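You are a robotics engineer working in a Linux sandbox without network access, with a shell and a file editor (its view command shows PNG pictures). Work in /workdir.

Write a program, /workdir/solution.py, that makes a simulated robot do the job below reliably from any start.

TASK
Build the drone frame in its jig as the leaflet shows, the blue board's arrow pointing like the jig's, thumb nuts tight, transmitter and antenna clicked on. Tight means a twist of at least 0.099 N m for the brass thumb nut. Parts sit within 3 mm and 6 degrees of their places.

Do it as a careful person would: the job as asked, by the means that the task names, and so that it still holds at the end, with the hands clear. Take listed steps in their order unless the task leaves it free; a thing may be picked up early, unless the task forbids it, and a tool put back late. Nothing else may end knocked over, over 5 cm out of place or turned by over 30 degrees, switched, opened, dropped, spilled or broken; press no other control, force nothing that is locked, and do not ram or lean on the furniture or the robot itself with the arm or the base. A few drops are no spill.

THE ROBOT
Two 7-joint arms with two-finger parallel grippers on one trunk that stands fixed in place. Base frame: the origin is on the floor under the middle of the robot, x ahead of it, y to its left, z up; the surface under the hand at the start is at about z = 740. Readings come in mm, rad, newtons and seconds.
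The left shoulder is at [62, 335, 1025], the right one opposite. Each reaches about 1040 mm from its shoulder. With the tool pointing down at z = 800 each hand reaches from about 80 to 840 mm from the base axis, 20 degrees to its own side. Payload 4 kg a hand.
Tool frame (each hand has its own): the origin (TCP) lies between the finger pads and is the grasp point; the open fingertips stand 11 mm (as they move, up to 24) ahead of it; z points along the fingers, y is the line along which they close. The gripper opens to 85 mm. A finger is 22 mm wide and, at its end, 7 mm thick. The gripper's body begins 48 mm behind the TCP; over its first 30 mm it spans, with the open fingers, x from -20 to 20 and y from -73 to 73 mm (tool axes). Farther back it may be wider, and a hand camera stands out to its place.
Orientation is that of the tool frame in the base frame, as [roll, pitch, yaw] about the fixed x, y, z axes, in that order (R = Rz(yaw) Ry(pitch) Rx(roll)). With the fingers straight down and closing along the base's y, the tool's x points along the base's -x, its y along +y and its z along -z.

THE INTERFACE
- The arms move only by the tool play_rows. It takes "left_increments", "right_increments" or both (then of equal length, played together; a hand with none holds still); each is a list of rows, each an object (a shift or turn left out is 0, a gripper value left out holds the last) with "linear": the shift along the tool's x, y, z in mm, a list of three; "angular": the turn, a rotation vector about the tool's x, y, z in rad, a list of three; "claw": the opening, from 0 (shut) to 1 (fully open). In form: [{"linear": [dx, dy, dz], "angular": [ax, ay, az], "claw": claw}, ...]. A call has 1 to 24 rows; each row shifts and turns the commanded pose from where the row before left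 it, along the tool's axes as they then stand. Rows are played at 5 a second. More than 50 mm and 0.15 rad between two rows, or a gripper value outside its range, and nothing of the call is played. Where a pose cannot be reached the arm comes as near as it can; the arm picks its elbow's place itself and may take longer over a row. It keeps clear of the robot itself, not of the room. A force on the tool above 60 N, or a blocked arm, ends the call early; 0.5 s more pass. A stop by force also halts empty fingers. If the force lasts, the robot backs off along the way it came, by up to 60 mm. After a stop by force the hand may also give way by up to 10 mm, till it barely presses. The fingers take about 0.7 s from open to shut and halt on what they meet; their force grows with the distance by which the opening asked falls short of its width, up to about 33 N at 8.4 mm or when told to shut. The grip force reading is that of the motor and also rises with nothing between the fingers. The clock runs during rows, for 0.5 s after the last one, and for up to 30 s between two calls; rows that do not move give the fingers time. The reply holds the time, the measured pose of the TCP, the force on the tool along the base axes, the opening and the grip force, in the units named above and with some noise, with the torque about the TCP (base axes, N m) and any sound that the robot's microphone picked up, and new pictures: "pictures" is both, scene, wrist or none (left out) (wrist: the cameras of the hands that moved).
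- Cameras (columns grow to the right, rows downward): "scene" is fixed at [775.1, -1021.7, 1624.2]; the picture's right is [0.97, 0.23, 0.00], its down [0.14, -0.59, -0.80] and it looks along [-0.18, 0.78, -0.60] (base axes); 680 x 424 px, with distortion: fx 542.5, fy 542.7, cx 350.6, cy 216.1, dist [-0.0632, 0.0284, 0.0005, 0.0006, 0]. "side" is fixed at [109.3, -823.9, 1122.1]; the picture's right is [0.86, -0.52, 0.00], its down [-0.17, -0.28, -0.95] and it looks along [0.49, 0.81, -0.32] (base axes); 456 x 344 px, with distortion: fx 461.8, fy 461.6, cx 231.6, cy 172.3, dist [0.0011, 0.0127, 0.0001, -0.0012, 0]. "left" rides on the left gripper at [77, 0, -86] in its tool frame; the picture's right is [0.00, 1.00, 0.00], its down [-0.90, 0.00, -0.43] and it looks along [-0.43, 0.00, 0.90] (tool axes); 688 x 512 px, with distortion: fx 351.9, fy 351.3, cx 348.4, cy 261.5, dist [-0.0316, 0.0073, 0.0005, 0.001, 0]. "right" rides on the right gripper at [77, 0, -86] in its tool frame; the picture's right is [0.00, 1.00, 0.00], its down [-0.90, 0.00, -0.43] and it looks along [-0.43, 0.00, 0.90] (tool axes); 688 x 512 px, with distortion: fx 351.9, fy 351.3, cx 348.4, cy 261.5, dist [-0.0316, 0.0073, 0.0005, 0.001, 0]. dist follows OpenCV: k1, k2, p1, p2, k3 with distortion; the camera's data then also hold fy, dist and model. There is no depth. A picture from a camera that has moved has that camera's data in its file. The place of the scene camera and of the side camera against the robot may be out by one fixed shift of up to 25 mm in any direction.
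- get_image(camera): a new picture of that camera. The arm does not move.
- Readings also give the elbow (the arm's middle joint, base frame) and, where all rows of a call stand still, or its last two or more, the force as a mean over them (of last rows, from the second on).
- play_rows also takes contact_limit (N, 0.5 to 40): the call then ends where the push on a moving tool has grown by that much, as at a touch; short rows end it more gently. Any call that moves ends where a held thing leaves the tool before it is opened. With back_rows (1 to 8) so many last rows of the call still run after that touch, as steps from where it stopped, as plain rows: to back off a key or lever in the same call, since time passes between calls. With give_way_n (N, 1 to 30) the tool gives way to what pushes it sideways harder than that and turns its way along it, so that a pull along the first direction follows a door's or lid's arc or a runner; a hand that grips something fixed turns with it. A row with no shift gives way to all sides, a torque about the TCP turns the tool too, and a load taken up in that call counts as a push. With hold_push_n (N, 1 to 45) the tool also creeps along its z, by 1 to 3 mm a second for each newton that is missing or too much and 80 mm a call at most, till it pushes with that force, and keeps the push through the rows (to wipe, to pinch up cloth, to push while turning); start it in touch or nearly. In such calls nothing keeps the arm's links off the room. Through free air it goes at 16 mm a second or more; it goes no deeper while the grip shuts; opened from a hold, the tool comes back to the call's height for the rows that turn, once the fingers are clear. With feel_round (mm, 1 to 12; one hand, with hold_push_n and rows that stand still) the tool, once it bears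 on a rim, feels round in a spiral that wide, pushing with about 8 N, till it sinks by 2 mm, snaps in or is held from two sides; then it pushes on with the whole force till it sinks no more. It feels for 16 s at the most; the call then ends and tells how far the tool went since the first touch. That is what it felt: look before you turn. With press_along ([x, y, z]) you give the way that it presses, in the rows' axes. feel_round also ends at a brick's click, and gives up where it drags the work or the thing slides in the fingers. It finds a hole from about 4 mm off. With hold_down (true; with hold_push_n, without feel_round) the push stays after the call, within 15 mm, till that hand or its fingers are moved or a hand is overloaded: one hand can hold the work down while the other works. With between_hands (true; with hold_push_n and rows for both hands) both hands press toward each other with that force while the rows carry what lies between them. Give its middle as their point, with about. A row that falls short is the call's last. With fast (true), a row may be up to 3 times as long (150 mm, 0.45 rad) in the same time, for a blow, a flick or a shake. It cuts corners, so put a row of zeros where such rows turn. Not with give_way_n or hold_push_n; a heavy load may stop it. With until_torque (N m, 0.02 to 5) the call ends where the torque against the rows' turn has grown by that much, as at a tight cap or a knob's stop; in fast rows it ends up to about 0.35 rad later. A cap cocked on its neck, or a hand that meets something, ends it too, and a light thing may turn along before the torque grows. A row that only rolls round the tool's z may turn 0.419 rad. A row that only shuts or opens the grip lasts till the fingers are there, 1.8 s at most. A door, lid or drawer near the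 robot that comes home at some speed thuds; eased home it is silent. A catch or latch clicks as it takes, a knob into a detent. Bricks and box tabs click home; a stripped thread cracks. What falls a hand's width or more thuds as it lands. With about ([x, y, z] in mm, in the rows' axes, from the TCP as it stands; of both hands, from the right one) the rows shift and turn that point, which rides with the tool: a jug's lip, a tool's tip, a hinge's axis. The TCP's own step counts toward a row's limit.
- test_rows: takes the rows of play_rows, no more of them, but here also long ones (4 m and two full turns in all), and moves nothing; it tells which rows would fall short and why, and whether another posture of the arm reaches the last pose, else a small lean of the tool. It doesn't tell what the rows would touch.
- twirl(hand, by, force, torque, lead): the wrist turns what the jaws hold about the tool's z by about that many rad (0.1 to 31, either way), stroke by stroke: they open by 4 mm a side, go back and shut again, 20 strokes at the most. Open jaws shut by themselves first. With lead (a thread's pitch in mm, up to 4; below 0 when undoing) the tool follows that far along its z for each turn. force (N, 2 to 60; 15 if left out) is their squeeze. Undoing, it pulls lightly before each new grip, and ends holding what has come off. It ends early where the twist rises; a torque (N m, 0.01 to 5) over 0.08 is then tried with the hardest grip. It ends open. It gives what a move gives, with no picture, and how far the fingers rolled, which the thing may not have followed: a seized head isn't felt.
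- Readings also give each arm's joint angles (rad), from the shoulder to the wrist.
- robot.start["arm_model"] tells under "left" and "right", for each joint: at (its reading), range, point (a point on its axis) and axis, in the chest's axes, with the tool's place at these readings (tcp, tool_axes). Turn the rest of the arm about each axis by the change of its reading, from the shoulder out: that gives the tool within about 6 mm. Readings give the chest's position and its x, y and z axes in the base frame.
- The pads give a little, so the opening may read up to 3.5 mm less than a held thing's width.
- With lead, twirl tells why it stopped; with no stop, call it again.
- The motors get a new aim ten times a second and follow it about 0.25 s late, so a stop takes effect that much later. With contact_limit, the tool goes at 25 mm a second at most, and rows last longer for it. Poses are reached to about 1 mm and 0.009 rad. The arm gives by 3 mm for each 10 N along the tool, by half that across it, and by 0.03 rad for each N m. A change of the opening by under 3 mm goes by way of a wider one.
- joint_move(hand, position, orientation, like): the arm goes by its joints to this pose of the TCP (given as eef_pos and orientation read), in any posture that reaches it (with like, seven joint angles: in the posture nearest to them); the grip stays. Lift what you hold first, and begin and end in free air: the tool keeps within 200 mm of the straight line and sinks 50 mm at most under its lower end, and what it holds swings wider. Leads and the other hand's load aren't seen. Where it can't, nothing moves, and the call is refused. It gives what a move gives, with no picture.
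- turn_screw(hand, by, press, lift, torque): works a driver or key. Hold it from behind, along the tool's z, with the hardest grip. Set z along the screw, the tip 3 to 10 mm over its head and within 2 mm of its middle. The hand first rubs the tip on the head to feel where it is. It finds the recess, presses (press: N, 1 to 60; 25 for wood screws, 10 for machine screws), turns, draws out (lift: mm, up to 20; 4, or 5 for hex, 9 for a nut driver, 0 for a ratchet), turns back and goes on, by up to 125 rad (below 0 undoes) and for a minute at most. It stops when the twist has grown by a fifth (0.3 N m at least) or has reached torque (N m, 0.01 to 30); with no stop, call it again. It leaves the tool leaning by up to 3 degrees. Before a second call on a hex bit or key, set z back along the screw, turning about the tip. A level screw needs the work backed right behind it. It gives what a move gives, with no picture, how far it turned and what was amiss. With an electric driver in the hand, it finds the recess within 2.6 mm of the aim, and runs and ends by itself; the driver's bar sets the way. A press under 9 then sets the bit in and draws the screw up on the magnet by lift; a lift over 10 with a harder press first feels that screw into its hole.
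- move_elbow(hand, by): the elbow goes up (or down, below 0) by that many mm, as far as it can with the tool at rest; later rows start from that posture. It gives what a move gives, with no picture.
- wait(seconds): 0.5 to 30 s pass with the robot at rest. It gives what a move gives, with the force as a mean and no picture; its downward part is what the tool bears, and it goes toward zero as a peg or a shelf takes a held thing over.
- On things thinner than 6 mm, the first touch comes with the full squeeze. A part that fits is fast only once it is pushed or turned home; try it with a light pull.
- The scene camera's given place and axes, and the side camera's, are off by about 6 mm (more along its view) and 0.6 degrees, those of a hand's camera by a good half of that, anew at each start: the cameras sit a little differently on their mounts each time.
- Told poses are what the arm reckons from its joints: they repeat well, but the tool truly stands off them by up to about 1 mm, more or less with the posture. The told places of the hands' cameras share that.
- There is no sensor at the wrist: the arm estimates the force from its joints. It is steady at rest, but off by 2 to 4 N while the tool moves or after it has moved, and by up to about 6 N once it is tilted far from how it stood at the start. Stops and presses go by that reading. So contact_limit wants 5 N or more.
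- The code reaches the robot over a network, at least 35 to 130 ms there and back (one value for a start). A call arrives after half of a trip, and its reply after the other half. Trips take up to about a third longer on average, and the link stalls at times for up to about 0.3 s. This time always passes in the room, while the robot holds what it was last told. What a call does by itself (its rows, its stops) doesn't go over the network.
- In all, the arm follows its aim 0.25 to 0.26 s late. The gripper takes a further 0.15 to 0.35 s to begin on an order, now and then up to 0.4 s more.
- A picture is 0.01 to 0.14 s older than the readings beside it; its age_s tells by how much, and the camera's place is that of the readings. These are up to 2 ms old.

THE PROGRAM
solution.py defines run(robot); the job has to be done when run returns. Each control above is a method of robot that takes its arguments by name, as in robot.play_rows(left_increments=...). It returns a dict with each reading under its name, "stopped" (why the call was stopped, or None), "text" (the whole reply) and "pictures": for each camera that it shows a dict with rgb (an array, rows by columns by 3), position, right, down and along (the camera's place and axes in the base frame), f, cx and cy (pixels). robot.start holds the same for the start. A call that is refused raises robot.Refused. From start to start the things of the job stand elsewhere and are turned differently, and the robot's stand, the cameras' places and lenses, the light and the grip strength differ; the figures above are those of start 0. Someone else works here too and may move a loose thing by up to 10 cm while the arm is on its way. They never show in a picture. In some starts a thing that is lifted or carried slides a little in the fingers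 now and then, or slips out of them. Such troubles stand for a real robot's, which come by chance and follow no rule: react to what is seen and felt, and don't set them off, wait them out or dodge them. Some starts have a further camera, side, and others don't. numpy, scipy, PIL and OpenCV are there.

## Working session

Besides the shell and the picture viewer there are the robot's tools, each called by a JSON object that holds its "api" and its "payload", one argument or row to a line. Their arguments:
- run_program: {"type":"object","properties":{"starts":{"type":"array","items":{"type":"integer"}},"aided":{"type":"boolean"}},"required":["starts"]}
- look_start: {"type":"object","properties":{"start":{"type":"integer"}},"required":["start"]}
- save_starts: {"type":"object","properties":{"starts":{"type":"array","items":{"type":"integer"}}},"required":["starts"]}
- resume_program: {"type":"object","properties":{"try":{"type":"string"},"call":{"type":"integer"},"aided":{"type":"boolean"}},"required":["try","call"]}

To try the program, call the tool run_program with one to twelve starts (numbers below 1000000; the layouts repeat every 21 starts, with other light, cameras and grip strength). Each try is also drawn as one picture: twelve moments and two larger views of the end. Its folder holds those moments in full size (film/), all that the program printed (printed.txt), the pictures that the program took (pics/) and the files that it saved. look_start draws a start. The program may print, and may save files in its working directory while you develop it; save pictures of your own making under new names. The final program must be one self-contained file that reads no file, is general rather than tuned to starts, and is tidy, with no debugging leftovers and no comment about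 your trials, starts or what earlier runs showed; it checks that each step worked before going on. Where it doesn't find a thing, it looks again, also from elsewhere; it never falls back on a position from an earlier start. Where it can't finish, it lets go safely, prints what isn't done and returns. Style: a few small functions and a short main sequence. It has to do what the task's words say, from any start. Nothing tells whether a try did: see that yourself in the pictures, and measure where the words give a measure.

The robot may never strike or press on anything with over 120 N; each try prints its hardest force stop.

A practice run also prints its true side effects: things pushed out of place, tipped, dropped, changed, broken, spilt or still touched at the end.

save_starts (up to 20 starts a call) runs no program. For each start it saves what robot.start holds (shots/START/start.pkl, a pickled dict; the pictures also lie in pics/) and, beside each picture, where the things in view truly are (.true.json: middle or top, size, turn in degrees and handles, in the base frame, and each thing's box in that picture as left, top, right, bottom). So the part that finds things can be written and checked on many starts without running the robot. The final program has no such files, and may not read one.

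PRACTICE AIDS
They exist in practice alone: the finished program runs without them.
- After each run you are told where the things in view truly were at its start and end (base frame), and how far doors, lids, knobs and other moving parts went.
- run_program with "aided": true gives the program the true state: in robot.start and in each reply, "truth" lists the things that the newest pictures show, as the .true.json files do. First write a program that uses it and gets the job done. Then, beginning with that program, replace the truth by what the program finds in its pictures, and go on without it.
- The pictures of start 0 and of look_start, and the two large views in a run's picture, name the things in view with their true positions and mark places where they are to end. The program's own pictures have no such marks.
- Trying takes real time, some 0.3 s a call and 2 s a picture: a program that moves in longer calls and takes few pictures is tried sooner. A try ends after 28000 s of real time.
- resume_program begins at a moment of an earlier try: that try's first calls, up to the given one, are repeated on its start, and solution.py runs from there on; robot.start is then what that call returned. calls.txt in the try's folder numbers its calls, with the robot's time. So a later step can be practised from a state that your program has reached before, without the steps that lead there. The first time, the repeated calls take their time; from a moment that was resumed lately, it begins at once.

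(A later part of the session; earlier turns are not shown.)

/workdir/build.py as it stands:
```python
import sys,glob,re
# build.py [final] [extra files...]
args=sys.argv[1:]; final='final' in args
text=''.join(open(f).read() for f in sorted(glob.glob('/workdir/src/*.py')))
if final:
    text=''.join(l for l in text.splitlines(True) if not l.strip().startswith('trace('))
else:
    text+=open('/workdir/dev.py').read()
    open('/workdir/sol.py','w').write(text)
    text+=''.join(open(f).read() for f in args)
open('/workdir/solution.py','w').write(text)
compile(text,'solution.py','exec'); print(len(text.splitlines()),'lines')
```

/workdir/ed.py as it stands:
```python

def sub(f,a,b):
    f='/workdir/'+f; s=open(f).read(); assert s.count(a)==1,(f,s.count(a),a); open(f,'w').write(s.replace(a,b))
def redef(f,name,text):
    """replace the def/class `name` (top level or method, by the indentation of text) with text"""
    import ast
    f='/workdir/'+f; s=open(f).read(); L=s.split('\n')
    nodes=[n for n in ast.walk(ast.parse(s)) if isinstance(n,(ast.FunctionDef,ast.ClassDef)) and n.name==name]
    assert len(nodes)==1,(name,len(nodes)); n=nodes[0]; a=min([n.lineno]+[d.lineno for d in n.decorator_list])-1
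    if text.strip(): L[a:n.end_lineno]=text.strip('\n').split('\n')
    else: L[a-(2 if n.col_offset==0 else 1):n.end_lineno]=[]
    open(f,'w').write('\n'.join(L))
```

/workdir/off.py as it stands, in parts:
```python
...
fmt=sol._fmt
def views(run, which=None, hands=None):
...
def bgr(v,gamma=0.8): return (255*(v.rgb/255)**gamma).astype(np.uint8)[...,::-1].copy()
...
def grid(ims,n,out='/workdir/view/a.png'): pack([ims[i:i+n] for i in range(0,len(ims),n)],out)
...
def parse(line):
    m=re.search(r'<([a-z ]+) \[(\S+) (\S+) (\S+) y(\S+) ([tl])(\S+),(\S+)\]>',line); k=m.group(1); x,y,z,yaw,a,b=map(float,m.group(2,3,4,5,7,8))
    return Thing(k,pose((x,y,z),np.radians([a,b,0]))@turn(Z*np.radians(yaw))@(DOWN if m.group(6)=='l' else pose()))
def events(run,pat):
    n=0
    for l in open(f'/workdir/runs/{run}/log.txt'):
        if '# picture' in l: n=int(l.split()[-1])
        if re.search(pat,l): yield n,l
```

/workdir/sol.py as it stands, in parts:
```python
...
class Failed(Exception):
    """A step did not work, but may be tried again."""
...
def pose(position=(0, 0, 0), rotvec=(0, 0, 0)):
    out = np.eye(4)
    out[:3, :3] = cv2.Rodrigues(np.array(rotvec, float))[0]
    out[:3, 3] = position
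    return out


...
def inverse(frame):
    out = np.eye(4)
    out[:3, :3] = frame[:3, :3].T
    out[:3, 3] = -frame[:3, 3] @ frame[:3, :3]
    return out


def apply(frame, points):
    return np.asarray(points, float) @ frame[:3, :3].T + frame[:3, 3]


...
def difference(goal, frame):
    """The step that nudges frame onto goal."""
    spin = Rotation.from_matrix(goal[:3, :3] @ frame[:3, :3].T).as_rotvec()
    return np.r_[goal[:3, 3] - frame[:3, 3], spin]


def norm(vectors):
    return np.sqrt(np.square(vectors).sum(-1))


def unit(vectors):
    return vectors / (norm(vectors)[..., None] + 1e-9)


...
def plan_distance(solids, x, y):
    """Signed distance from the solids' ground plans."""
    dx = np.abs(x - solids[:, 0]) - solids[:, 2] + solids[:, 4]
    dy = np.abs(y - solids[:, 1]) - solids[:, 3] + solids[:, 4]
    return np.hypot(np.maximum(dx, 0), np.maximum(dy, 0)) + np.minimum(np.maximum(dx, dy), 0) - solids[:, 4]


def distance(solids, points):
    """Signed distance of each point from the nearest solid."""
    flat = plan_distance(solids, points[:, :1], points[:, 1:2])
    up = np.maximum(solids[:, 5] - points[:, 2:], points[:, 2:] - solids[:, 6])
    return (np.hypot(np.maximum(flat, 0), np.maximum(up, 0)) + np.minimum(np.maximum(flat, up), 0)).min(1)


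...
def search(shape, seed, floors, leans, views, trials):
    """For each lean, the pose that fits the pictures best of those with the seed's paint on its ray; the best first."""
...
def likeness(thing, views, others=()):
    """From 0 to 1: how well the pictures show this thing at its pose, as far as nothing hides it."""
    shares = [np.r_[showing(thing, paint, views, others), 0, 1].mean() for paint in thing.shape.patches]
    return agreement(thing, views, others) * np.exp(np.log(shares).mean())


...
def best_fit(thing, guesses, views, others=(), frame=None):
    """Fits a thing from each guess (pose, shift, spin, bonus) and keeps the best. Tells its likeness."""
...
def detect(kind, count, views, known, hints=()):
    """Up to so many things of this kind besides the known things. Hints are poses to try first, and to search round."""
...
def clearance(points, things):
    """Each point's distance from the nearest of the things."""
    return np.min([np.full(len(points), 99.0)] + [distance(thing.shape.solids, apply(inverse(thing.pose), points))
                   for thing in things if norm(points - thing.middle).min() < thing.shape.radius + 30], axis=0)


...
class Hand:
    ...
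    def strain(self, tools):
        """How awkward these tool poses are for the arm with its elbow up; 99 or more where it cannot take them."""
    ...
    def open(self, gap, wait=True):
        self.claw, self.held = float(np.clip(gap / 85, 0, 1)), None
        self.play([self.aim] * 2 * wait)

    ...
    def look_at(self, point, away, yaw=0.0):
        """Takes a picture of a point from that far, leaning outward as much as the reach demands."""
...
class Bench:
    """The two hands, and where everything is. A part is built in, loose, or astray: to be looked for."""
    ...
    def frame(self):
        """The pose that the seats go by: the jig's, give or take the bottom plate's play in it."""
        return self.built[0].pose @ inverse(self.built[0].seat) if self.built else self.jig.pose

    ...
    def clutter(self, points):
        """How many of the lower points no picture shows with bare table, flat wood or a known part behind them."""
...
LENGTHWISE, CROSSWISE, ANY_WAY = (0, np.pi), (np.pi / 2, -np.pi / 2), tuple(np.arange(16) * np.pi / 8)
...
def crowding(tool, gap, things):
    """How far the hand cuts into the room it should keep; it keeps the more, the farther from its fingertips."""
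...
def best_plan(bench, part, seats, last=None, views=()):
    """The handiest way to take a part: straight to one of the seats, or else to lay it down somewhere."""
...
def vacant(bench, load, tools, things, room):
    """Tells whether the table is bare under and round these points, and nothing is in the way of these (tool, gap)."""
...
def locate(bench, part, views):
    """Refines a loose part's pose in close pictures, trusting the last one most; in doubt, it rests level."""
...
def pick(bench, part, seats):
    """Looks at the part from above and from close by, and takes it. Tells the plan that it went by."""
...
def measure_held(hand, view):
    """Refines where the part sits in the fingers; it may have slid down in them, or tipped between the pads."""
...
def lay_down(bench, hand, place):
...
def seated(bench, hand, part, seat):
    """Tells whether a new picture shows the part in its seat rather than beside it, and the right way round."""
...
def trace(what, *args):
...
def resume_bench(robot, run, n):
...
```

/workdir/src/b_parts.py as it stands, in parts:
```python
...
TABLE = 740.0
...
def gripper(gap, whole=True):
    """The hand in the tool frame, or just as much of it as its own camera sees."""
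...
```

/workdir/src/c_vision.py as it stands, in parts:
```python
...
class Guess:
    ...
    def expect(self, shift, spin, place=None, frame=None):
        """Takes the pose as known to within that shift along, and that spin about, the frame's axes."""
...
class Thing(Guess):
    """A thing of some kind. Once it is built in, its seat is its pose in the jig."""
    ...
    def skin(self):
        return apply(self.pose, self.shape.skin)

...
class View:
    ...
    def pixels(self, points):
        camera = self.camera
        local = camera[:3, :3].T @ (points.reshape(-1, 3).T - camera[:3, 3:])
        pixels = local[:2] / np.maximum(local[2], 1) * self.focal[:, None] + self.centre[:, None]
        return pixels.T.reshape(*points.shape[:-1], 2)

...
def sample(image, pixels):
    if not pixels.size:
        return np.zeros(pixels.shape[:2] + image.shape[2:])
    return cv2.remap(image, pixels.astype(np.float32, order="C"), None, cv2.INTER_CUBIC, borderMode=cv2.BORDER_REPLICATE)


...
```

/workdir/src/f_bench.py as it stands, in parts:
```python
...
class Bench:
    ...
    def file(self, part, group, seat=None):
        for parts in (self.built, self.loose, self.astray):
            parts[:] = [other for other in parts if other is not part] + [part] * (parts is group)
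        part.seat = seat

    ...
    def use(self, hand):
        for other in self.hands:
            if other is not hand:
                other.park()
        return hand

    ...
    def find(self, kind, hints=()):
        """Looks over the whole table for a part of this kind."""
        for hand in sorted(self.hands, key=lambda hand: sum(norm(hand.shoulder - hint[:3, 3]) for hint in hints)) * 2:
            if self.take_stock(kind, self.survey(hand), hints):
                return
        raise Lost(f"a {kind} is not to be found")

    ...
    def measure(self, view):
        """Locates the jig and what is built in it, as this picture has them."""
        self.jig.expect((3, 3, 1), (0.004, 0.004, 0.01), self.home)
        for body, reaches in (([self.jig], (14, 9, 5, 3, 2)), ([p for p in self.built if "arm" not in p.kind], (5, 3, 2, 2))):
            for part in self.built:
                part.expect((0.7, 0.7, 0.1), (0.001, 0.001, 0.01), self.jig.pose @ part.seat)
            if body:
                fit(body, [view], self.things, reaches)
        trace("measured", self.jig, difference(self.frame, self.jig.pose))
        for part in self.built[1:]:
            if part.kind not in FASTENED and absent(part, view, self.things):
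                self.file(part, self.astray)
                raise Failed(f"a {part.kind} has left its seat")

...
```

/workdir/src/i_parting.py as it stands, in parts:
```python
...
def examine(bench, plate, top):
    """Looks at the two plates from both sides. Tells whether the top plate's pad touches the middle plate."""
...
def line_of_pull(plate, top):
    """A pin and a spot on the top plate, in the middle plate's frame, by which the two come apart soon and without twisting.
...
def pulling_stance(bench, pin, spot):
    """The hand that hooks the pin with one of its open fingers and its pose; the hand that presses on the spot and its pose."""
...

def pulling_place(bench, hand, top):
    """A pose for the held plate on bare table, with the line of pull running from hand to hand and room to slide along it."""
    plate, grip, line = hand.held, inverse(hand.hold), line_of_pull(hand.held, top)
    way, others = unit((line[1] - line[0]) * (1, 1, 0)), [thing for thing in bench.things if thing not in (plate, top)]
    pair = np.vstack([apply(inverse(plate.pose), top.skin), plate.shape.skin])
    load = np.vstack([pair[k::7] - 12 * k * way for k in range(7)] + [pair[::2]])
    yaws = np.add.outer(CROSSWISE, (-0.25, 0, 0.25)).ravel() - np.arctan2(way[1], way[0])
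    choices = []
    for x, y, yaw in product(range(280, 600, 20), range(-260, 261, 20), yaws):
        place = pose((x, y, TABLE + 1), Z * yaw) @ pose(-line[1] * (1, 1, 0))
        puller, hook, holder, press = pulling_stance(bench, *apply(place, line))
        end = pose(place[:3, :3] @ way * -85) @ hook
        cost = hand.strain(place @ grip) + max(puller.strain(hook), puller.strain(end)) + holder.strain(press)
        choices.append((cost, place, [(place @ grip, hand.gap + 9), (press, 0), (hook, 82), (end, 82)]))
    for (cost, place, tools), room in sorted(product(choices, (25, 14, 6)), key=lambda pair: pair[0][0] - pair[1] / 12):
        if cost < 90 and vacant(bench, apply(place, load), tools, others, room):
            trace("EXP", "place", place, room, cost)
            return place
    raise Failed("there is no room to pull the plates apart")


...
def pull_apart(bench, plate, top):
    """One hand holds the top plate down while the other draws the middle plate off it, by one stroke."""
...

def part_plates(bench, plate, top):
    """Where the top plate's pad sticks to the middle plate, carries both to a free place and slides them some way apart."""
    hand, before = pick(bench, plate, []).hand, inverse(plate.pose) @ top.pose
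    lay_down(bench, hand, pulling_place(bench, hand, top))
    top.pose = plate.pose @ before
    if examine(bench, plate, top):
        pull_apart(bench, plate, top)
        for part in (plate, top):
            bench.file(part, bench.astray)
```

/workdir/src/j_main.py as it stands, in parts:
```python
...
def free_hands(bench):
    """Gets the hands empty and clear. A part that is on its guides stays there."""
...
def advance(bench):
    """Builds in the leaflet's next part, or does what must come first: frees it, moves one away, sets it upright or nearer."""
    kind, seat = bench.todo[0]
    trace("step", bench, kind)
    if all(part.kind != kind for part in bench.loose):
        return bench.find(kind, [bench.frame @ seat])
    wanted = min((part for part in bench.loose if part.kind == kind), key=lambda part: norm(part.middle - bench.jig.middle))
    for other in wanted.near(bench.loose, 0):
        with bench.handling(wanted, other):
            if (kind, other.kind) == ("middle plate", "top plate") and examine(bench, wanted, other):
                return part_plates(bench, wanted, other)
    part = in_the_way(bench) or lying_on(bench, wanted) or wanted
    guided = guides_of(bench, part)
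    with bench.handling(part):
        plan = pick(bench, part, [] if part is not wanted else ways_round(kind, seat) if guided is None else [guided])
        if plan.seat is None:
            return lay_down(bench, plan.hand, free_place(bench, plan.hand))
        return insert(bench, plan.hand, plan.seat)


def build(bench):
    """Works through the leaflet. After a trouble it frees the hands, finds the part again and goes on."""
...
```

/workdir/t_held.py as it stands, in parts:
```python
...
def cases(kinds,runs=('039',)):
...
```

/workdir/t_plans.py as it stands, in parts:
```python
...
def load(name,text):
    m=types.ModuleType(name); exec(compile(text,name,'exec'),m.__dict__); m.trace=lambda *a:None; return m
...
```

```bash
cd /workdir && export OMP_NUM_THREADS=1; cat > t_seated.py <<'E'
from off import *
import sys,collections
R=collections.defaultdict(list)
def light(run,t):
    d=pickle.load(open([f for f in sorted(glob.glob(f"/workdir/runs/{run}/s[0-9]*.pkl")) if float(f[-10:-4])<=t][-1],'rb')); b=Bench.__new__(Bench)
    def thing(k,p,s): t=Thing(k,p); t.seat=s; return t
    b.fixed,b.built,b.loose=([thing(*a) for a in d[k]] for k in("fixed","built","loose")); b.jig,b.home,b.astray=b.fixed[0],d['home'],[]
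    return b
if __name__=='__main__':
  for run in sys.argv[1:]:
    for n,l in events(run,' (located|short|seated) '):
        w=l.split(); t=float(w[0])
        if run.endswith('169') and t>3600: break
        if w[1]=='located': last=parse(l); continue
        m=re.search(r'(short|seated) ([a-z ]+) .*?\((.*)\)',l); off=np.array(m.group(3).split(),float)
        if w[1]=='short': rel=off; continue
        b=light(run,t-1); b2=light(run,t+25); kind=m.group(2)
        part=min((p for p in b.loose if p.kind==kind),key=lambda p:norm(p.middle-last.middle))
        if len(b2.built)<=len(b.built): continue
        seat=b2.built[len(b.built)].seat; part.pose=pose(-rel[:3])@b2.frame@seat
        v=views(run,[n])[0]; v.hand.look=lambda:v; log={}
        sol.trace=lambda what,*a: log.__setitem__(what,a)
        try: ok=seated(b,v.hand,part,seat)
        except Failed as e: print(run,t,e); continue
        _,d,s=log['seated']; f=log['fits'][0]; R[kind].append([s,norm(d[:2]),d[2],f[0]-f[1]])
        if not ok or f[1]>f[0]: print(run[-3:],t,kind,ok,fmt(d),fmt(f),flush=True)
  for k,v in R.items(): print(k,len(v),'score/xy/z/margin',*np.percentile(v,[0,50,100],axis=0).T.round(2))
E
(python t_seated.py 039_start{169,170,173,175} > /tmp/a.txt &) ; python t_seated.py 039_start{178,180,184,185,188}; sleep 3; cat /tmp/a.txt
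```

```text
bottom plate 5 score/xy/z/margin [0.63 0.66 0.69] [0.31 0.42 0.65] [-0.51 -0.45 -0.22] [0.04 0.05 0.05]
orange arm 10 score/xy/z/margin [0.64 0.73 0.77] [0.27 0.48 1.37] [-0.73 -0.31  0.01] [0.04 0.05 0.05]
silver arm 10 score/xy/z/margin [0.44 0.54 0.66] [0.14 0.53 1.08] [-0.78 -0.44 -0.24] [0.04 0.05 0.06]
middle plate 5 score/xy/z/margin [0.61 0.64 0.65] [0.18 1.33 1.38] [0.01 0.08 0.23] [0.03 0.04 0.05]
transmitter 5 score/xy/z/margin [0.52 0.66 0.68] [0.18 0.21 0.25] [-0.15 -0.11  0.57] [0.04 0.05 0.06]
red board 5 score/xy/z/margin [0.72 0.75 0.77] [0.31 0.42 0.61] [0.04 0.15 0.31] [0.04 0.05 0.05]
blue board 5 score/xy/z/margin [0.57 0.63 0.71] [0.1  0.55 0.71] [-0.3   0.18  0.39] [0.04 0.05 0.06]
spacer 20 score/xy/z/margin [0.46 0.57 0.62] [0.09 0.28 0.6 ] [-0.57 -0.06  0.27] [0.04 0.05 0.09]
camera 5 score/xy/z/margin [0.54 0.63 0.66] [0.18 0.41 0.81] [-0.27  0.01  0.44] [0.03 0.03 0.08]
top plate 5 score/xy/z/margin [0.72 0.78 0.85] [0.32 0.43 0.56] [-0.08  0.01  0.05] [0.04 0.05 0.06]
nut 20 score/xy/z/margin [0.56 0.67 0.79] [0.09 0.23 0.66] [-0.48 -0.07  0.15] [0.04 0.05 0.09]
169 3550.5 camera False (-0.13 0.53 2.25 -1.22 -0.84 0.28) [0.57, 0.50]
170 1617.8 spacer False (4.56 -0.17 -3.84 -0.07 0.15 0.02) [0.41, 0.68]
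bottom plate 4 score/xy/z/margin [0.66 0.67 0.75] [0.15 0.4  0.61] [-0.4  -0.31 -0.19] [0.04 0.04 0.06]
orange arm 8 score/xy/z/margin [0.67 0.73 0.78] [0.24 0.45 0.82] [-0.59 -0.36 -0.06] [0.04 0.05 0.07]
silver arm 8 score/xy/z/margin [0.48 0.61 0.64] [0.06 0.53 0.68] [-0.49 -0.4  -0.34] [0.04 0.05 0.07]
middle plate 4 score/xy/z/margin [0.61 0.69 0.79] [0.38 0.43 0.78] [-0.23 -0.05  1.85] [0.05 0.05 0.05]
transmitter 4 score/xy/z/margin [0.57 0.65 0.69] [0.03 0.11 0.2 ] [-0.35 -0.08  0.05] [0.05 0.05 0.05]
blue board 4 score/xy/z/margin [0.68 0.7  0.72] [0.12 0.27 0.47] [-0.53 -0.21  0.79] [0.05 0.05 0.06]
spacer 16 score/xy/z/margin [0.46 0.55 0.68] [0.04 0.36 4.57] [-3.84  0.07  1.35] [-0.27  0.05  0.09]
camera 4 score/xy/z/margin [0.52 0.56 0.71] [0.55 0.76 0.78] [0.24 0.27 2.25] [0.04 0.05 0.07]
red board 3 score/xy/z/margin [0.78 0.79 0.82] [0.12 0.54 0.63] [-0.47  0.05  0.8 ] [0.04 0.05 0.05]
top plate 3 score/xy/z/margin [0.74 0.74 0.76] [0.08 0.67 0.72] [-0.05  0.01  0.05] [0.04 0.05 0.05]
nut 12 score/xy/z/margin [0.63 0.71 0.77] [0.08 0.36 0.75] [-0.18  0.14  0.42] [0.04 0.05 0.06]
```

```bash
cd /workdir && export OMP_NUM_THREADS=1; cat > t_held2.py <<'E'
from t_held import *
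import sys
for k in sys.argv[1:]:
    out=[]
    for c in cases([k]):
        vs=views(c['run'],c['pics']); h=vs[0].hand; h.held=Thing(k,pose()); h.hold=c['hold']; sc=[]
        for v in vs: sc.append(measure_held(h,v))
        zt=c['d'][2]+c['short'][-1]+.15; d=difference(h.hold,c['hold'])
        out.append((d[2]-zt,c['d'][2]-zt,d[0],c['d'][0],np.degrees(d[4]),min(sc)))
    o=np.array(out); print(k,'zerr new/old, dx new/old, pitch, score',*np.percentile(o,[0,10,50,90,100],axis=0).T.round(2),sep='\n   ')
E
python t_held2.py spacer nut antenna camera
```

```text
spacer
   zerr new/old, dx new/old, pitch, score
   [-0.22  0.14  0.66  1.52  1.91]
   [-0.1   0.36  0.77  3.52  4.25]
   [-0.68 -0.45 -0.24 -0.06  0.47]
   [-2.42 -1.81 -0.34 -0.17  0.25]
   [-0.07 -0.03  0.07  0.12  0.15]
   [0.29 0.46 0.53 0.63 0.68]
nut
   zerr new/old, dx new/old, pitch, score
   [-0.6  -0.39  0.09  0.76  1.24]
   [-0.47 -0.43  0.12  0.89  2.12]
   [-0.58 -0.51 -0.21  0.09  0.22]
   [-1.41 -0.57 -0.4  -0.06  0.65]
   [-0.22 -0.08  0.06  0.11  0.16]
   [0.44 0.48 0.58 0.62 0.63]
antenna
   zerr new/old, dx new/old, pitch, score
   [-0.51 -0.02  0.66  0.87  0.93]
   [0.22 0.61 1.36 2.87 3.33]
   [-0.77 -0.53 -0.26  0.23  0.67]
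   [-1.58 -1.37 -0.86 -0.25  0.16]
   [-0.16 -0.12 -0.    0.17  0.43]
   [0.47 0.54 0.64 0.72 0.75]
camera
   zerr new/old, dx new/old, pitch, score
   [-0.39 -0.38 -0.18  0.14  0.15]
   [0.32 0.42 0.69 0.94 1.14]
   [-0.75 -0.56 -0.06  0.18  0.19]
   [-1.   -0.63 -0.29  0.14  0.15]
   [-0.39 -0.3   0.05  0.3   0.54]
   [0.55 0.55 0.61 0.62 0.63]
```

```bash
cd /workdir && G="short|seated|again|TROUBLE|grasped|STEP|hold_push" W=200 ./lg 039_start175 425 505 | cut -c1-200; G="short|seated|again|TROUBLE|grasped|STEP|hold_push" ./lg 039_start178 325 440 | cut -c1-200;  G="short|seated|again|TROUBLE|grasped|located|plan|contact" ./lg 039_start178 1050 1130 | cut -c1-170
```

```text
441.7 short silver arm -0.44 (-0.56 -0.67 0.44 0.10 0.06 -0.34)
444.7 seated silver arm (-1.91 1.02 -1.22 -1.08 -1.38 1.75) 0.19
444.7 TROUBLE the silver arm does not sit right
458.0 again [<silver arm [605.43 135.81 766.53 y134.3 t0.1,0.3]>, <silver arm [658.62 142.19 766.83 y40.0 t-0.1,0.1]>]
458.0 STEP 4 silver arm cpu 76
478.6 grasped [0.07, -0.0, 0.16]
494.6 short silver arm 0.23 (-0.65 0.27 -0.23 -0.13 0.09 -0.01)
498.0 seated silver arm (0.54 0.13 -0.36 0.30 0.18 -0.17) 0.63
498.0 STEP 5 middle plate cpu 79
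327.1 seated silver arm (-0.27 0.14 -0.51 0.08 0.10 -0.11) 0.51
327.1 STEP 4 silver arm cpu 55
344.8 grasped [0.09, 0.0, 0.24]
362.3 short silver arm 0.26 (-0.49 1.04 -0.26 -0.16 -0.01 0.25)
366.0 seated silver arm (0.58 -0.80 2.64 -0.77 -1.03 -0.34) 0.53
366.0 TROUBLE the silver arm does not sit right
383.3 again [<silver arm [617.97 91.64 769.51 y140.0 t-0.8,-1.4]>, <silver arm [659.62 92.14 766.70 y40.0 t0.2,0.0]>]
383.3 STEP 4 silver arm cpu 116
425.4 grasped [-0.15, 0.0, 2.83]
427.5 short silver arm 1.31 (0.39 0.27 -1.31 -0.05 0.20 0.09)
433.9 . l 2 {hp: 9, fr: 3} [606.10 99.90 790.70 y-40.6 l-0.2,-1.0] g12.4 F[-0.3, -0.7, 2.6] stopped in row 2 (left hand): it sank and bears again, or is held from two sides; the commanded po
436.6 short silver arm 1.39 (0.08 0.00 -1.39 0.06 -0.03 0.04)
1053.2 . r 23 {cl: 8} [618.10 8.10 812.40 y22.9 l0.2,0.4] g10.4 F[0.8, -0.6, 3.5]
1053.2 short spacer -0.72 (0.03 0.21 0.72 -0.06 -0.24 -0.38)
1056.2 seated spacer (-0.20 0.21 -0.66 -0.00 -0.05 -0.00) 0.53
1056.2 plan <camera [815.62 347.19 738.66 y-102.5 t-0.1,-0.5]> 3.55 left [-0.00 25.53 29.23 y90.0 l11.5,-0.0] True 1
1064.9 located <camera [815.38 346.43 738.86 y-102.5 t-0.8,-0.8]> 0.61 [0.61, 0.60]
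1064.9 plan <camera [815.38 346.43 738.86 y-102.5 t-0.8,-0.8]> 2.06 left [-0.00 25.53 29.23 y90.0 l11.5,-0.0] True 1
1068.0 located <camera [814.96 346.60 739.56 y-102.4 t-0.0,-0.0]> 0.65 [0.63, 0.64]
1068.0 plan <camera [814.96 346.60 739.56 y-102.4 t-0.0,-0.0]> 2.05 left [-0.00 25.53 29.23 y90.0 l11.5,-0.0] True 1
1072.5 . l 5 {cl: 6} [839.80 340.50 767.70 y-12.5 l-2.4,-11.1] g27.2 F[1.7, 0.5, 1.4]
1074.1 TROUBLE the fingers missed the camera
1096.5 again [<camera [778.26 354.81 739.67 y-127.1 t0.5,0.2]>]
1096.5 plan <camera [778.26 354.81 739.67 y-127.1 t0.5,0.2]> 0.94 left [0.00 0.00 24.49 y180.0 l0.0,-0.0] True 2
1108.4 located <camera [778.07 354.66 739.03 y-127.3 t0.0,-0.0]> 0.66 [0.66, 0.69]
1108.4 plan <camera [778.07 354.66 739.03 y-127.3 t0.0,-0.0]> -0.18 left [0.00 0.00 24.49 y180.0 l0.0,-0.0] True 1
1112.1 located <camera [778.05 354.44 739.24 y-127.2 t0.0,-0.0]> 0.61 [0.64, 0.68]
1112.1 plan <camera [778.05 354.44 739.24 y-127.2 t0.0,-0.0]> -0.23 left [0.00 0.00 24.49 y180.0 l0.0,-0.0] True 1
1118.4 . l 5 {cl: 6} [778.30 354.90 763.00 y52.9 l-0.2,0.2] g70.0 F[0.0, 0.5, 0.7]
1120.4 grasped [0.53, -0.0, 0.42]
```

```bash
cd /workdir && export OMP_NUM_THREADS=1; V=2 W=170 ./lg 039_start175 432 445 | grep -v measured; V=2 W=170 ./lg 039_start178 358 367| grep -v measured;  G="short|seated|picture" ./lg 039_start178 436 460; ./pc 039_start175 615,138,770 50 $(grep picture runs/039_start175/log.txt | awk '$1>425 && $1<452{print $NF}' | tail -4); cp view/a.png view/b.png; ./pc 039_start178 615,92,770 50 $(grep picture runs/039_start178/log.txt | awk '$1>360 && $1<456{print $NF}' | sed -n '1p;3p;7p;$p'); python -c "
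import cv2,numpy as np
cv2.imwrite('view/a.png',np.vstack([cv2.imread('view/b.png'),cv2.imread('view/a.png')]))"
```

```text
432.6 . l 1 [548.90 200.80 845.70 y94.7 l0.3,-0.5] e(0.48 0.02 0.69 -0.04 -0.06 -0.18) g27.6 F[-0.8, -1.3, 0.4]
433.4 . l 1 [547.90 200.10 844.40 y94.7 l0.3,-0.4] e(-0.52 -0.68 -0.61 -0.05 0.06 -0.18) g27.6 F[-0.6, 0.5, 0.9]
434.1 . l 1 [548.90 201.10 845.80 y94.7 l0.3,-0.4] e(0.48 0.32 0.79 -0.05 0.06 -0.18) g27.6 F[-0.7, 1.4, 0.9]
434.9 . l 1 [548.80 200.90 845.80 y94.7 l0.3,-0.4] e(0.38 0.12 0.79 -0.05 0.06 -0.18) g27.6 F[-1.1, 1.5, 0.8]
435.6 . l 1 [547.90 200.30 844.50 y94.7 l0.3,-0.4] e(-0.52 -0.48 -0.51 -0.05 0.06 -0.18) g27.6 F[0.0, 1.7, 0.6]
436.4 . l 1 [548.70 200.90 845.30 y94.7 l0.3,-0.4] e(0.28 0.12 0.29 -0.05 0.06 -0.18) g27.6 F[-0.6, 2.4, -0.2]
441.7 . l 24 {cl: 8} [548.60 201.10 795.30 y95.2 l0.2,-0.5] e(0.03 0.25 1.50 -0.09 -0.07 0.37) g27.6 F[-0.5, 0.7, 2.7]
441.7 short silver arm -0.44 (-0.56 -0.67 0.44 0.10 0.06 -0.34)
443.1 . l 2 [548.50 201.10 794.20 y95.2 l0.2,-0.5] e(-0.07 0.25 0.40 -0.09 -0.07 0.37) g37.2 F[-0.6, 0.9, 0.4]
444.0 . l 2 [548.50 201.30 839.30 y95.1 l0.2,-0.5] e(-0.07 0.45 0.50 -0.09 -0.07 0.26) g37.2 F[-2.2, 2.9, 0.1]
444.7 . l 1 [548.50 201.20 839.30 y95.2 l0.3,-0.5] e(-0.03 0.10 0.23 -0.02 -0.05 0.32) g37.2 F[-2.1, 3.1, -0.9]
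444.7 # picture 67
444.7 seated silver arm (-1.91 1.02 -1.22 -1.08 -1.38 1.75) 0.19
444.7 TROUBLE the silver arm does not sit right
362.3 . r 24 {cl: 8} [549.00 149.20 794.00 y-40.3 l-7.1,-9.1] e(0.67 -0.92 2.37 0.13 0.01 -0.20) g28.8 F[-0.1, 1.1, 4.5]
362.3 short silver arm 0.26 (-0.49 1.04 -0.26 -0.16 -0.01 0.25)
364.3 . r 2 [548.90 149.00 794.00 y-40.3 l-7.1,-9.1] e(0.57 -1.12 2.37 0.13 0.01 -0.20) g38.4 F[0.7, 1.6, -0.4]
365.3 . r 2 [549.80 148.90 835.90 y-40.3 l-7.2,-9.0] e(1.47 -1.22 -0.73 -0.00 0.12 -0.18) g38.4 F[0.4, 0.8, -0.4]
366.0 . r 1 [549.90 149.00 835.50 y-40.3 l-7.3,-9.1] e(0.76 -0.45 -0.73 -0.08 0.01 -0.14) g38.4 F[0.5, 1.3, 0.0]
366.0 # picture 55
366.0 seated silver arm (0.58 -0.80 2.64 -0.77 -1.03 -0.34) 0.53
366.0 TROUBLE the silver arm does not sit right
436.6 short silver arm 1.39 (0.08 0.00 -1.39 0.06 -0.03 0.04)
455.3 short silver arm 1.17 (-0.25 0.36 -1.17 -0.15 0.07 0.90)
459.2 # picture 62
459.2 seated silver arm (0.64 0.03 -0.50 0.41 0.17 -1.16) 0.46
```

View /workdir/view/a.png

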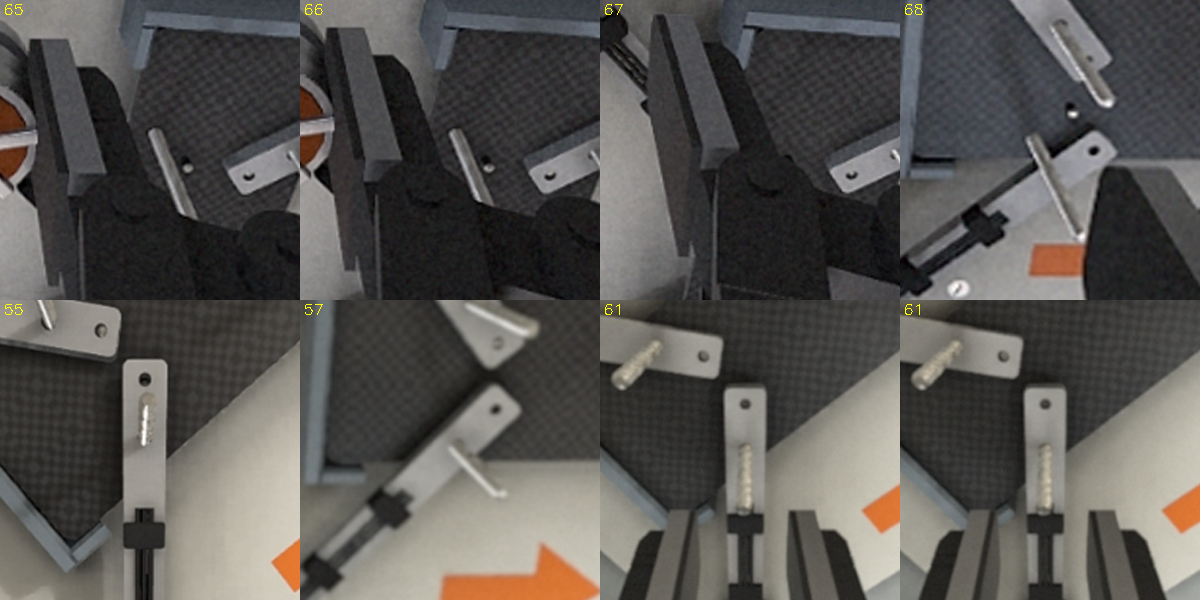

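```bash
cd /workdir && export OMP_NUM_THREADS=1; python - <<'E'
from ed import *
f='src/i_parting.py'
redef(f,'examine','''
def interlocked(bench, plate, top):
    """Looks at the two plates from both sides. Tells whether the top plate's pad lies within the middle plate."""
    spot = (plate.middle + top.middle) / 2
    hand = bench.use(min(bench.hands, key=lambda hand: norm(hand.shoulder - spot)))
    hand.open(85, wait=False)
    views = [hand.look_at(spot + (30, y, 0), 230) for y in (-50, 50)]
    for part in (plate, top):
        best_fit(part, [(part.pose, (7, 7, 1), (0.01, 0.01, 0.1), 0)], views)
        locate(bench, part, views)
    trace("EXP", "pair", inverse(plate.pose) @ top.pose)
    pad = apply(inverse(plate.pose), top.skin[top.shape.skin[:, 2] > 3])
    return plan_distance(plate.shape.solids[:1], *pad.T[:2]).min() < 2 and distance(plate.shape.solids[:1], pad).min() < 6
''')
redef(f,'pulling_place','''
def pulling_poses(bench, line):
    """How awkward a pull along this line is for the arms, and each (tool, gap) that needs room for it."""
    puller, hook, holder, press = pulling_stance(bench, *line)
    way = unit((line[1] - line[0]) * (1, 1, 0))
    end = pose(-85 * way) @ hook
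    cost = max(puller.strain(hook), puller.strain(end)) + holder.strain(press) + 99 * (abs(way[0]) > 0.4)
    return cost, [(press, 0), (hook, 82), (end, 82)]


def room_to_pull(bench, plate, top, line, place, tools, room):
    """Tells whether the two plates, the middle one in this place and on its way along the line, and the tools have that room."""
    way, pair = unit((line[1] - line[0]) * (1, 1, 0)), np.vstack([apply(inverse(plate.pose), top.skin), plate.shape.skin])
    load = np.vstack([pair[k::7] - 12 * k * way for k in range(7)] + [pair[::2]])
    return vacant(bench, apply(place, load), tools, [thing for thing in bench.things if thing not in (plate, top)], room)


def pulling_place(bench, hand, top):
    """A pose for the held plate on bare table, with the line of pull running from hand to hand."""
    plate, grip, line, choices = hand.held, inverse(hand.hold), line_of_pull(hand.held, top), []
    yaws = np.add.outer(CROSSWISE, (-0.25, 0, 0.25)).ravel() - np.arctan2(*(line[1] - line[0])[1::-1])
    for x, y, yaw in product(range(280, 600, 20), range(-260, 261, 20), yaws):
        place = pose((x, y, TABLE + 1), Z * yaw) @ pose(-line[1] * (1, 1, 0))
        cost, tools = pulling_poses(bench, apply(place, line))
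        choices.append((cost + hand.strain(place @ grip), place, [(place @ grip, hand.gap + 9), *tools]))
    for (cost, place, tools), room in sorted(product(choices, (25, 14, 8)), key=lambda pair: pair[0][0] - pair[1] / 12):
        if cost < 90 and room_to_pull(bench, plate, top, line, place, tools, room):
            trace("EXP", "place", place, room, cost)
            return place
    raise Failed("there is no room to pull the plates apart")
''')
redef(f,'part_plates','''
def part_plates(bench, plate, top):
    """Slides interlocked plates some way apart. If they lie badly for that, carries them to a free place first."""
    line = line_of_pull(plate, top)
    cost, tools = pulling_poses(bench, apply(plate.pose, line))
    flat = all(part.skin[part.shape.skin[:, 2] == 0, 2].max() < TABLE + 6 for part in (plate, top))
    trace("EXP", "ready", flat, cost, room_to_pull(bench, plate, top, line, plate.pose, tools, 6))
    if not (flat and cost < 2 and room_to_pull(bench, plate, top, line, plate.pose, tools, 6)):
        hand, before = pick(bench, plate, []).hand, inverse(plate.pose) @ top.pose
        lay_down(bench, hand, pulling_place(bench, hand, top))
        top.pose = plate.pose @ before
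        if not interlocked(bench, plate, top):
            return
    pull_apart(bench, plate, top)
    for part in (plate, top):
        bench.file(part, bench.astray)
''')
sub('src/j_main.py','examine(bench','interlocked(bench')
redef('src/j_main.py','run','''
def clear_away(bench):
    for _ in range(3):
        with suppress(Failed):
            free_hands(bench)
            bench.use(None)
            return


def run(robot):
    bench = Bench(robot)
    try:
        build(bench)
        print("The frame is built.")
    except Lost as trouble:
        print(f"Not finished: {trouble}. Still to fit:", ", ".join(kind for kind, _ in bench.todo))
    finally:
        clear_away(bench)
''')
sub('src/f_bench.py','f"a {part.kind} has left its seat"','f"the {part.kind} has left its seat"')
sub('src/f_bench.py','f"a {kind} is not to be found"','f"no {kind} is to be found"')
E
python build.py; cat > t_x.py <<'E'
from off import *
b=sol.resume_bench(None,'039_start186',740.)
for h in b.hands: h.tool=h.rest; h.gap=85
plate,top=[[p for p in b.loose if p.kind==k][0] for k in('middle plate','top plate')]
hint=top.pose; b.file(top,b.astray); plate.pose=parse('<middle plate [489.67 -180.55 745.54 y77.5 t0.4,-5.7]>').pose
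vs=views('039_start186',range(79,83))
for v in vs: v.error.expect(.2,.0007)
for hints in([hint],[]):
    f=detect('top plate',1,vs,b.things,hints); print(fmt(f),[likeness(t,vs,b.things) for t in f])
# readiness on recorded states
for s in (169,170,173,175,184,186,188):
    run=f'039_start{s}'
    for n,l in events(run,'STEP 5 '):
        b=sol.resume_bench(None,run,float(l.split()[0])+.01)
        plate,top=[[p for p in b.loose+b.built if p.kind==k][0] for k in('middle plate','top plate')]
        pad = apply(inverse(plate.pose), top.skin[top.shape.skin[:, 2] > 3]); a,c=plan_distance(plate.shape.solids[:1], *pad.T[:2]).min(),distance(plate.shape.solids[:1], pad).min()
        if a>2: print(s,l.split()[0],'free',fmt(a)); break
        line=line_of_pull(plate,top); cost,tools=pulling_poses(b,apply(plate.pose,line)); w=apply(plate.pose,line)
        print(s,l.split()[0],fmt([a,c]),'z',fmt([p.skin[p.shape.skin[:,2]==0,2].max()-740 for p in(plate,top)]),fmt(cost),fmt(unit(w[1]-w[0])[0]),room_to_pull(b,plate,top,line,plate.pose,tools,6))
E
python t_x.py
```

```text
1745 lines
[<top plate [494.61 -124.46 745.60 y65.2 t1.5,-5.6]>] [np.float64(0.8792922075216612)]
[<top plate [494.61 -124.46 745.59 y65.2 t1.5,-5.6]>] [np.float64(0.8790885715935879)]
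169 392.1 [-27.25, -0.11] z [14.54, 12.16] 99.24 -0.04 False
169 1116.9 [-27.53, 0.07] z [1.99, -0.27] 2.49 0.36 False
169 1576.6 [-26.61, -0.14] z [1.72, -0.24] 1.23 0.26 False
169 2103.4 [-27.52, -0.32] z [1.99, -0.22] 0.77 0.33 False
169 2676.4 [-13.70, 0.41] z [2.83, 5.68] 2.70 0.27 True
169 2731.9 [-13.65, 2.20] z [0.63, 5.93] 1.11 -0.14 True
169 2862.9 free 97.40
170 455.4 [-27.35, 0.77] z [13.26, 12.87] 297.15 0.47 False
170 867.8 [-26.37, -0.00] z [2.07, -0.47] 0.34 0.32 False
170 1282.5 [-3.20, 0.81] z [4.64, 2.24] 0.33 0.36 False
170 1322.6 free 2.56
173 362.3 [-26.79, 0.74] z [13.21, 12.12] 99.17 0.10 False
173 894.8 [-26.53, -0.24] z [2.73, -0.11] 2.61 -0.27 False
173 1274.7 [0.54, 0.54] z [2.02, -0.11] 0.31 0.24 True
173 1334.9 [-15.51, 0.51] z [4.52, -0.41] 0.25 0.39 True
173 1447.2 free 51.24
175 498.0 [-26.69, 0.74] z [13.38, 12.49] 297.20 0.74 False
175 809.6 [-27.08, 0.47] z [1.38, 0.08] 1.20 0.29 True
175 1410.9 [-26.87, 0.94] z [1.45, 1.03] 0.37 0.25 False
175 1798.6 [-7.53, 1.21] z [0.98, 2.25] 99.28 0.57 False
175 1845.8 [-7.42, 1.16] z [0.91, 2.18] 99.31 0.66 False
175 1982.5 free 38.52
184 395.8 [-28.03, -0.09] z [13.65, 11.65] 198.20 0.71 False
184 727.6 [-28.05, -1.00] z [2.00, 0.45] 1.07 0.18 True
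184 1058.2 [-19.27, -0.48] z [2.29, 0.35] 1.17 0.16 False
184 1420.4 free 35.06
186 377.9 [-26.42, 0.91] z [15.04, 13.20] 99.26 -0.06 False
186 713.4 [-26.25, 0.13] z [2.86, 0.05] 0.56 0.11 False
188 399.1 [-26.78, 0.33] z [13.55, 12.29] 99.19 0.02 False
188 449.5 [-26.68, 1.16] z [14.46, 15.63] 99.19 0.10 False
188 849.5 [-15.29, -0.38] z [2.55, -0.57] 0.30 0.37 False
188 1051.0 free 42.57
```

```bash
cd /workdir && export OMP_NUM_THREADS=1; cat > t_x.py <<'E'
from off import *
for s in (169,170,173,175,184,186,188):
    run=f'039_start{s}'; pl=None
    for n,l in events(run,'STEP 5 |EXP place'):
        if 'place' in l: pl=l.split('place')[1][:22]; continue
        if not pl: continue
        b=sol.resume_bench(None,run,float(l.split()[0])+.01)
        plate,top=[[p for p in b.loose+b.built if p.kind==k][0] for k in('middle plate','top plate')]
        pad = apply(inverse(plate.pose), top.skin[top.shape.skin[:, 2] > 3]); a=plan_distance(plate.shape.solids[:1], *pad.T[:2]).min()
        if a>2: break
        line=line_of_pull(plate,top); cost,tools=pulling_poses(b,apply(plate.pose,line))
        way, pair = unit((line[1] - line[0]) * (1, 1, 0)), np.vstack([apply(inverse(plate.pose), top.skin), plate.shape.skin])
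        load = apply(plate.pose,np.vstack([pair[k::7] - 12 * k * way for k in range(7)] + [pair[::2]])); things=[t for t in b.things if t not in(plate,top)]
        ground = load * (1, 1, 0) + Z * (TABLE + 1)
        print(s,pl,fmt(plate.pose)[:22],fmt(clearance(ground, things).min()),b.clutter(ground),[(round(float(crowding(t,g+3,things))),int(b.clutter(apply(t, gripper(round(g)).skin[::3])))) for t,g in tools])
E
python t_x.py
```

```text
169  [380.30 -33.97 741.00 [378.66 -117.91 741.40 2.70 0 [(0, 0), (0, 0), (0, 0)]
169  [338.44 184.18 741.00 [324.29 127.56 741.13  -1.00 0 [(0, 2), (0, 0), (0, 0)]
169  [337.48 179.97 741.00 [322.74 125.45 741.49  -1.00 0 [(0, 5), (0, 0), (0, 0)]
169  [376.15 -67.29 741.00 [366.38 -129.50 741.34 10.40 0 [(0, 0), (0, 0), (0, 0)]
169  [409.74 30.27 741.00  [409.32 30.65 740.49 y 10.99 0 [(0, 10), (0, 0), (0, 0)]
170  [376.55 137.02 741.00 [362.86 70.85 741.36 y -1.00 0 [(0, 1), (0, 0), (0, 0)]
170  [373.92 126.46 741.00 [359.78 76.19 742.25 y 3.65 0 [(0, 0), (0, 0), (0, 0)]
173  [424.36 176.23 741.00 [415.48 104.44 741.86  -0.29 0 [(0, 4), (5, 0), (0, 0)]
173  [421.17 144.24 741.00 [410.72 88.76 740.79 y 22.63 0 [(0, 0), (0, 0), (0, 0)]
173  [399.57 117.57 741.00 [399.75 118.48 742.10  45.02 0 [(0, 0), (0, 0), (0, 0)]
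175  [344.70 85.88 741.00  [336.77 21.05 741.17 y 99.00 0 [(0, 0), (0, 0), (0, 0)]
175  [382.22 177.68 741.00 [369.22 110.64 740.45  3.39 0 [(0, 21), (0, 0), (0, 0)]
175  [378.56 184.77 741.00 [368.75 127.39 740.43  46.89 0 [(0, 0), (0, 0), (0, 62)]
175  [404.97 136.96 741.00 [366.83 122.30 740.46  44.07 0 [(0, 44), (0, 0), (0, 134)]
184  [387.09 -202.61 741.0 [371.68 -145.51 741.80 11.16 0 [(0, 0), (0, 0), (0, 0)]
184  [385.25 -180.96 741.0 [370.33 -123.65 741.88 2.07 0 [(0, 0), (0, 0), (0, 0)]
186  [474.34 -106.00 741.0 [472.77 -173.98 741.69 4.83 0 [(0, 0), (0, 0), (0, 0)]
188  [415.90 156.08 741.00 [645.96 268.93 751.57  -2.48 45 [(0, 48), (6, 8), (7, 0)]
188  [415.93 135.86 741.00 [408.48 81.34 741.70 y 5.93 0 [(0, 2), (0, 0), (0, 0)]
```

```bash
cd /workdir && export OMP_NUM_THREADS=1; python - <<'E'
from ed import *
import ast
f='src/i_parting.py'
old=open('/workdir/src_039/i_parting.py').read()
def src(name): return next(ast.get_source_segment(old,n) for n in ast.parse(old).body if getattr(n,'name','')==name)
redef(f,'pulling_poses',''); redef(f,'room_to_pull','')
redef(f,'pulling_place',src('pulling_place').replace('12 * k * way','14 * k * way').replace('way * -85','way * -90'))
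redef(f,'part_plates',src('part_plates').replace('examine(','interlocked(').replace("Where the top plate's pad sticks to the middle plate, carries both to a free place and slides them some way apart.","Carries the interlocked plates to a free place, and slides them some way apart."))
E
python build.py; cat t_v.py | head -30
```

```text
1729 lines
from off import *
ims=[]
sol.trace=lambda w,*a: print('  ',*map(fmt,a)) if w=='EXP' else None
for r in (148,149,152,154,157,165,166,167,121,122):
    b=sol.resume_bench(None,f'018_start{r}',5) if r>140 else sol.resume_bench(None,f'034_start{r}',0)
    b.loose=[p for p in b.loose if 'arm' not in p.kind and 'bottom' not in p.kind]
    plate,top=(next(p for p in b.loose if p.kind==k) for k in ('middle plate','top plate'))
    rel=inverse(plate.pose)@top.pose
    print(r,fmt(rel))
    for h in b.hands: h.tool=h.aim
    plan=best_plan(b,plate,[]); h=plan.hand; h.held,h.hold,h.gap=plate,inverse(plan.grip.pose),plan.grip.width
    im=np.zeros((450,300,3),np.uint8)
    g=np.stack(np.meshgrid(np.arange(300)*2+150.,450-np.arange(450)*2.),-1); g=np.concatenate([g,np.full((450,300,1),TABLE)],-1); best=np.full((450,300),1e9)
    for v in b.views:
        px=v.pixels(g); d=norm(px-(344,200))+1e6*((px[...,1]>340)|(px[...,1]<0)); m=d<best; best[m]=d[m]; im[m]=sample(bgr(v),px)[m]
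    P=lambda p:(int((p[0]-150)/2),int((450-p[1])/2))
    t=time.time()
    try:
        place=pulling_place(b,h,top); tr=sol.trace; sol.trace=lambda *a:None; line=line_of_pull(plate,top); sol.trace=tr
        for p in np.vstack([apply(place,plate.shape.skin),apply(place@rel,top.shape.skin)]): cv2.circle(im,P(p),0,(0,0,255),-1)
        cv2.line(im,*map(P,apply(place,line)),(0,255,0),1); cv2.circle(im,P(apply(place,line)[1]),3,(0,255,0),-1)
    except Failed as e: print('   ',e)
    if time.time()-t>5: print('   slow',time.time()-t)
    ims.append(im); del b
grid(ims,5)
```

```bash
cd /workdir && export OMP_NUM_THREADS=1; cat > t_v.py <<'E'
from off import *
import sys
ims=[]
for a in sys.argv[1:]:
    run,t=a.split(':'); b=sol.resume_bench(None,run,float(t) if '.' in t else int(t)); log=[]
    sol.trace=lambda w,*a: log.append(' '.join(map(fmt,a))) if w=='EXP' and a[0]=='place' else None
    b.loose=[p for p in b.loose if 'arm' not in p.kind and 'bottom' not in p.kind]
    plate,top=(next(p for p in b.loose if p.kind==k) for k in ('middle plate','top plate'))
    rel=inverse(plate.pose)@top.pose
    for h in b.hands: h.tool=h.aim
    plan=best_plan(b,plate,[]); h=plan.hand; h.held,h.hold,h.gap=plate,inverse(plan.grip.pose),plan.grip.width
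    im=np.zeros((450,300,3),np.uint8)
    g=np.stack(np.meshgrid(np.arange(300)*2+150.,450-np.arange(450)*2.),-1); g=np.concatenate([g,np.full((450,300,1),TABLE)],-1); best=np.full((450,300),1e9)
    for v in b.views:
        px=v.pixels(g); d=norm(px-(344,200))+1e6*((px[...,1]>340)|(px[...,1]<0)); m=d<best; best[m]=d[m]; im[m]=sample(bgr(v),px)[m]
    P=lambda p:(int((p[0]-150)/2),int((450-p[1])/2))
    t=time.time()
    try:
        place=pulling_place(b,h,top); line=line_of_pull(plate,top)
        for p in np.vstack([apply(place,plate.shape.skin),apply(place@rel,top.shape.skin)]): cv2.circle(im,P(p),0,(0,0,255),-1)
        cv2.line(im,*map(P,apply(place,line)),(0,255,0),1); cv2.circle(im,P(apply(place,line)[1]),3,(0,255,0),-1)
    except Failed as e: log.append(str(e))
    for q in b.loose: cv2.circle(im,P(q.middle),4,(255,0,0),1)
    print(a,*log,f'{time.time()-t:.0f}s',flush=True)
    ims.append(im); del b
grid(ims,5)
E
python t_v.py 039_start169:{392.2,1117.0,2103.5,2676.5} 039_start{170,173,175,178,184,185,186,188}:5 039_start186:713.5 039_start173:894.9 018_start166:5
```

```text
039_start169:392.2 place [380.33 -33.88 741.00 y20.8 t0.0,0.0] 6 0.90 16s
039_start169:1117.0 place [318.44 184.18 741.00 y34.8 t0.0,0.0] 25 1.57 8s
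039_start169:2103.5 place [376.18 -67.73 741.00 y46.5 t0.0,0.0] 25 1.40 6s
039_start169:2676.5 place [315.87 168.91 741.00 y51.0 t0.0,0.0] 25 1.53 9s
039_start170:5 place [376.50 136.83 741.00 y-149.3 t0.0,0.0] 25 0.38 4s
039_start173:5 place [390.33 120.51 741.00 y95.8 t0.0,0.0] 25 0.37 3s
039_start175:5 place [344.76 86.15 741.00 y15.5 t0.0,0.0] 25 0.89 6s
039_start178:5 place [400.74 123.31 741.00 y-177.2 t0.0,0.0] 25 0.32 4s
039_start184:5 place [387.03 -202.49 741.00 y-116.3 t0.0,0.0] 25 0.42 4s
039_start185:5 place [402.44 -141.47 741.00 y155.7 t0.0,0.0] 25 0.35 3s
039_start186:5 place [385.10 -160.16 741.00 y-71.4 t0.0,0.0] 25 0.50 4s
039_start188:5 place [442.47 -219.75 741.00 y40.3 t0.0,0.0] 25 0.33 4s
039_start186:713.5 place [370.96 151.21 741.00 y82.9 t0.0,0.0] 25 0.90 5s
039_start173:894.9 place [421.32 144.80 741.00 y70.9 t0.0,0.0] 25 0.26 3s
018_start166:5 place [419.75 160.94 741.00 y-123.7 t0.0,0.0] 25 0.31 3s
```

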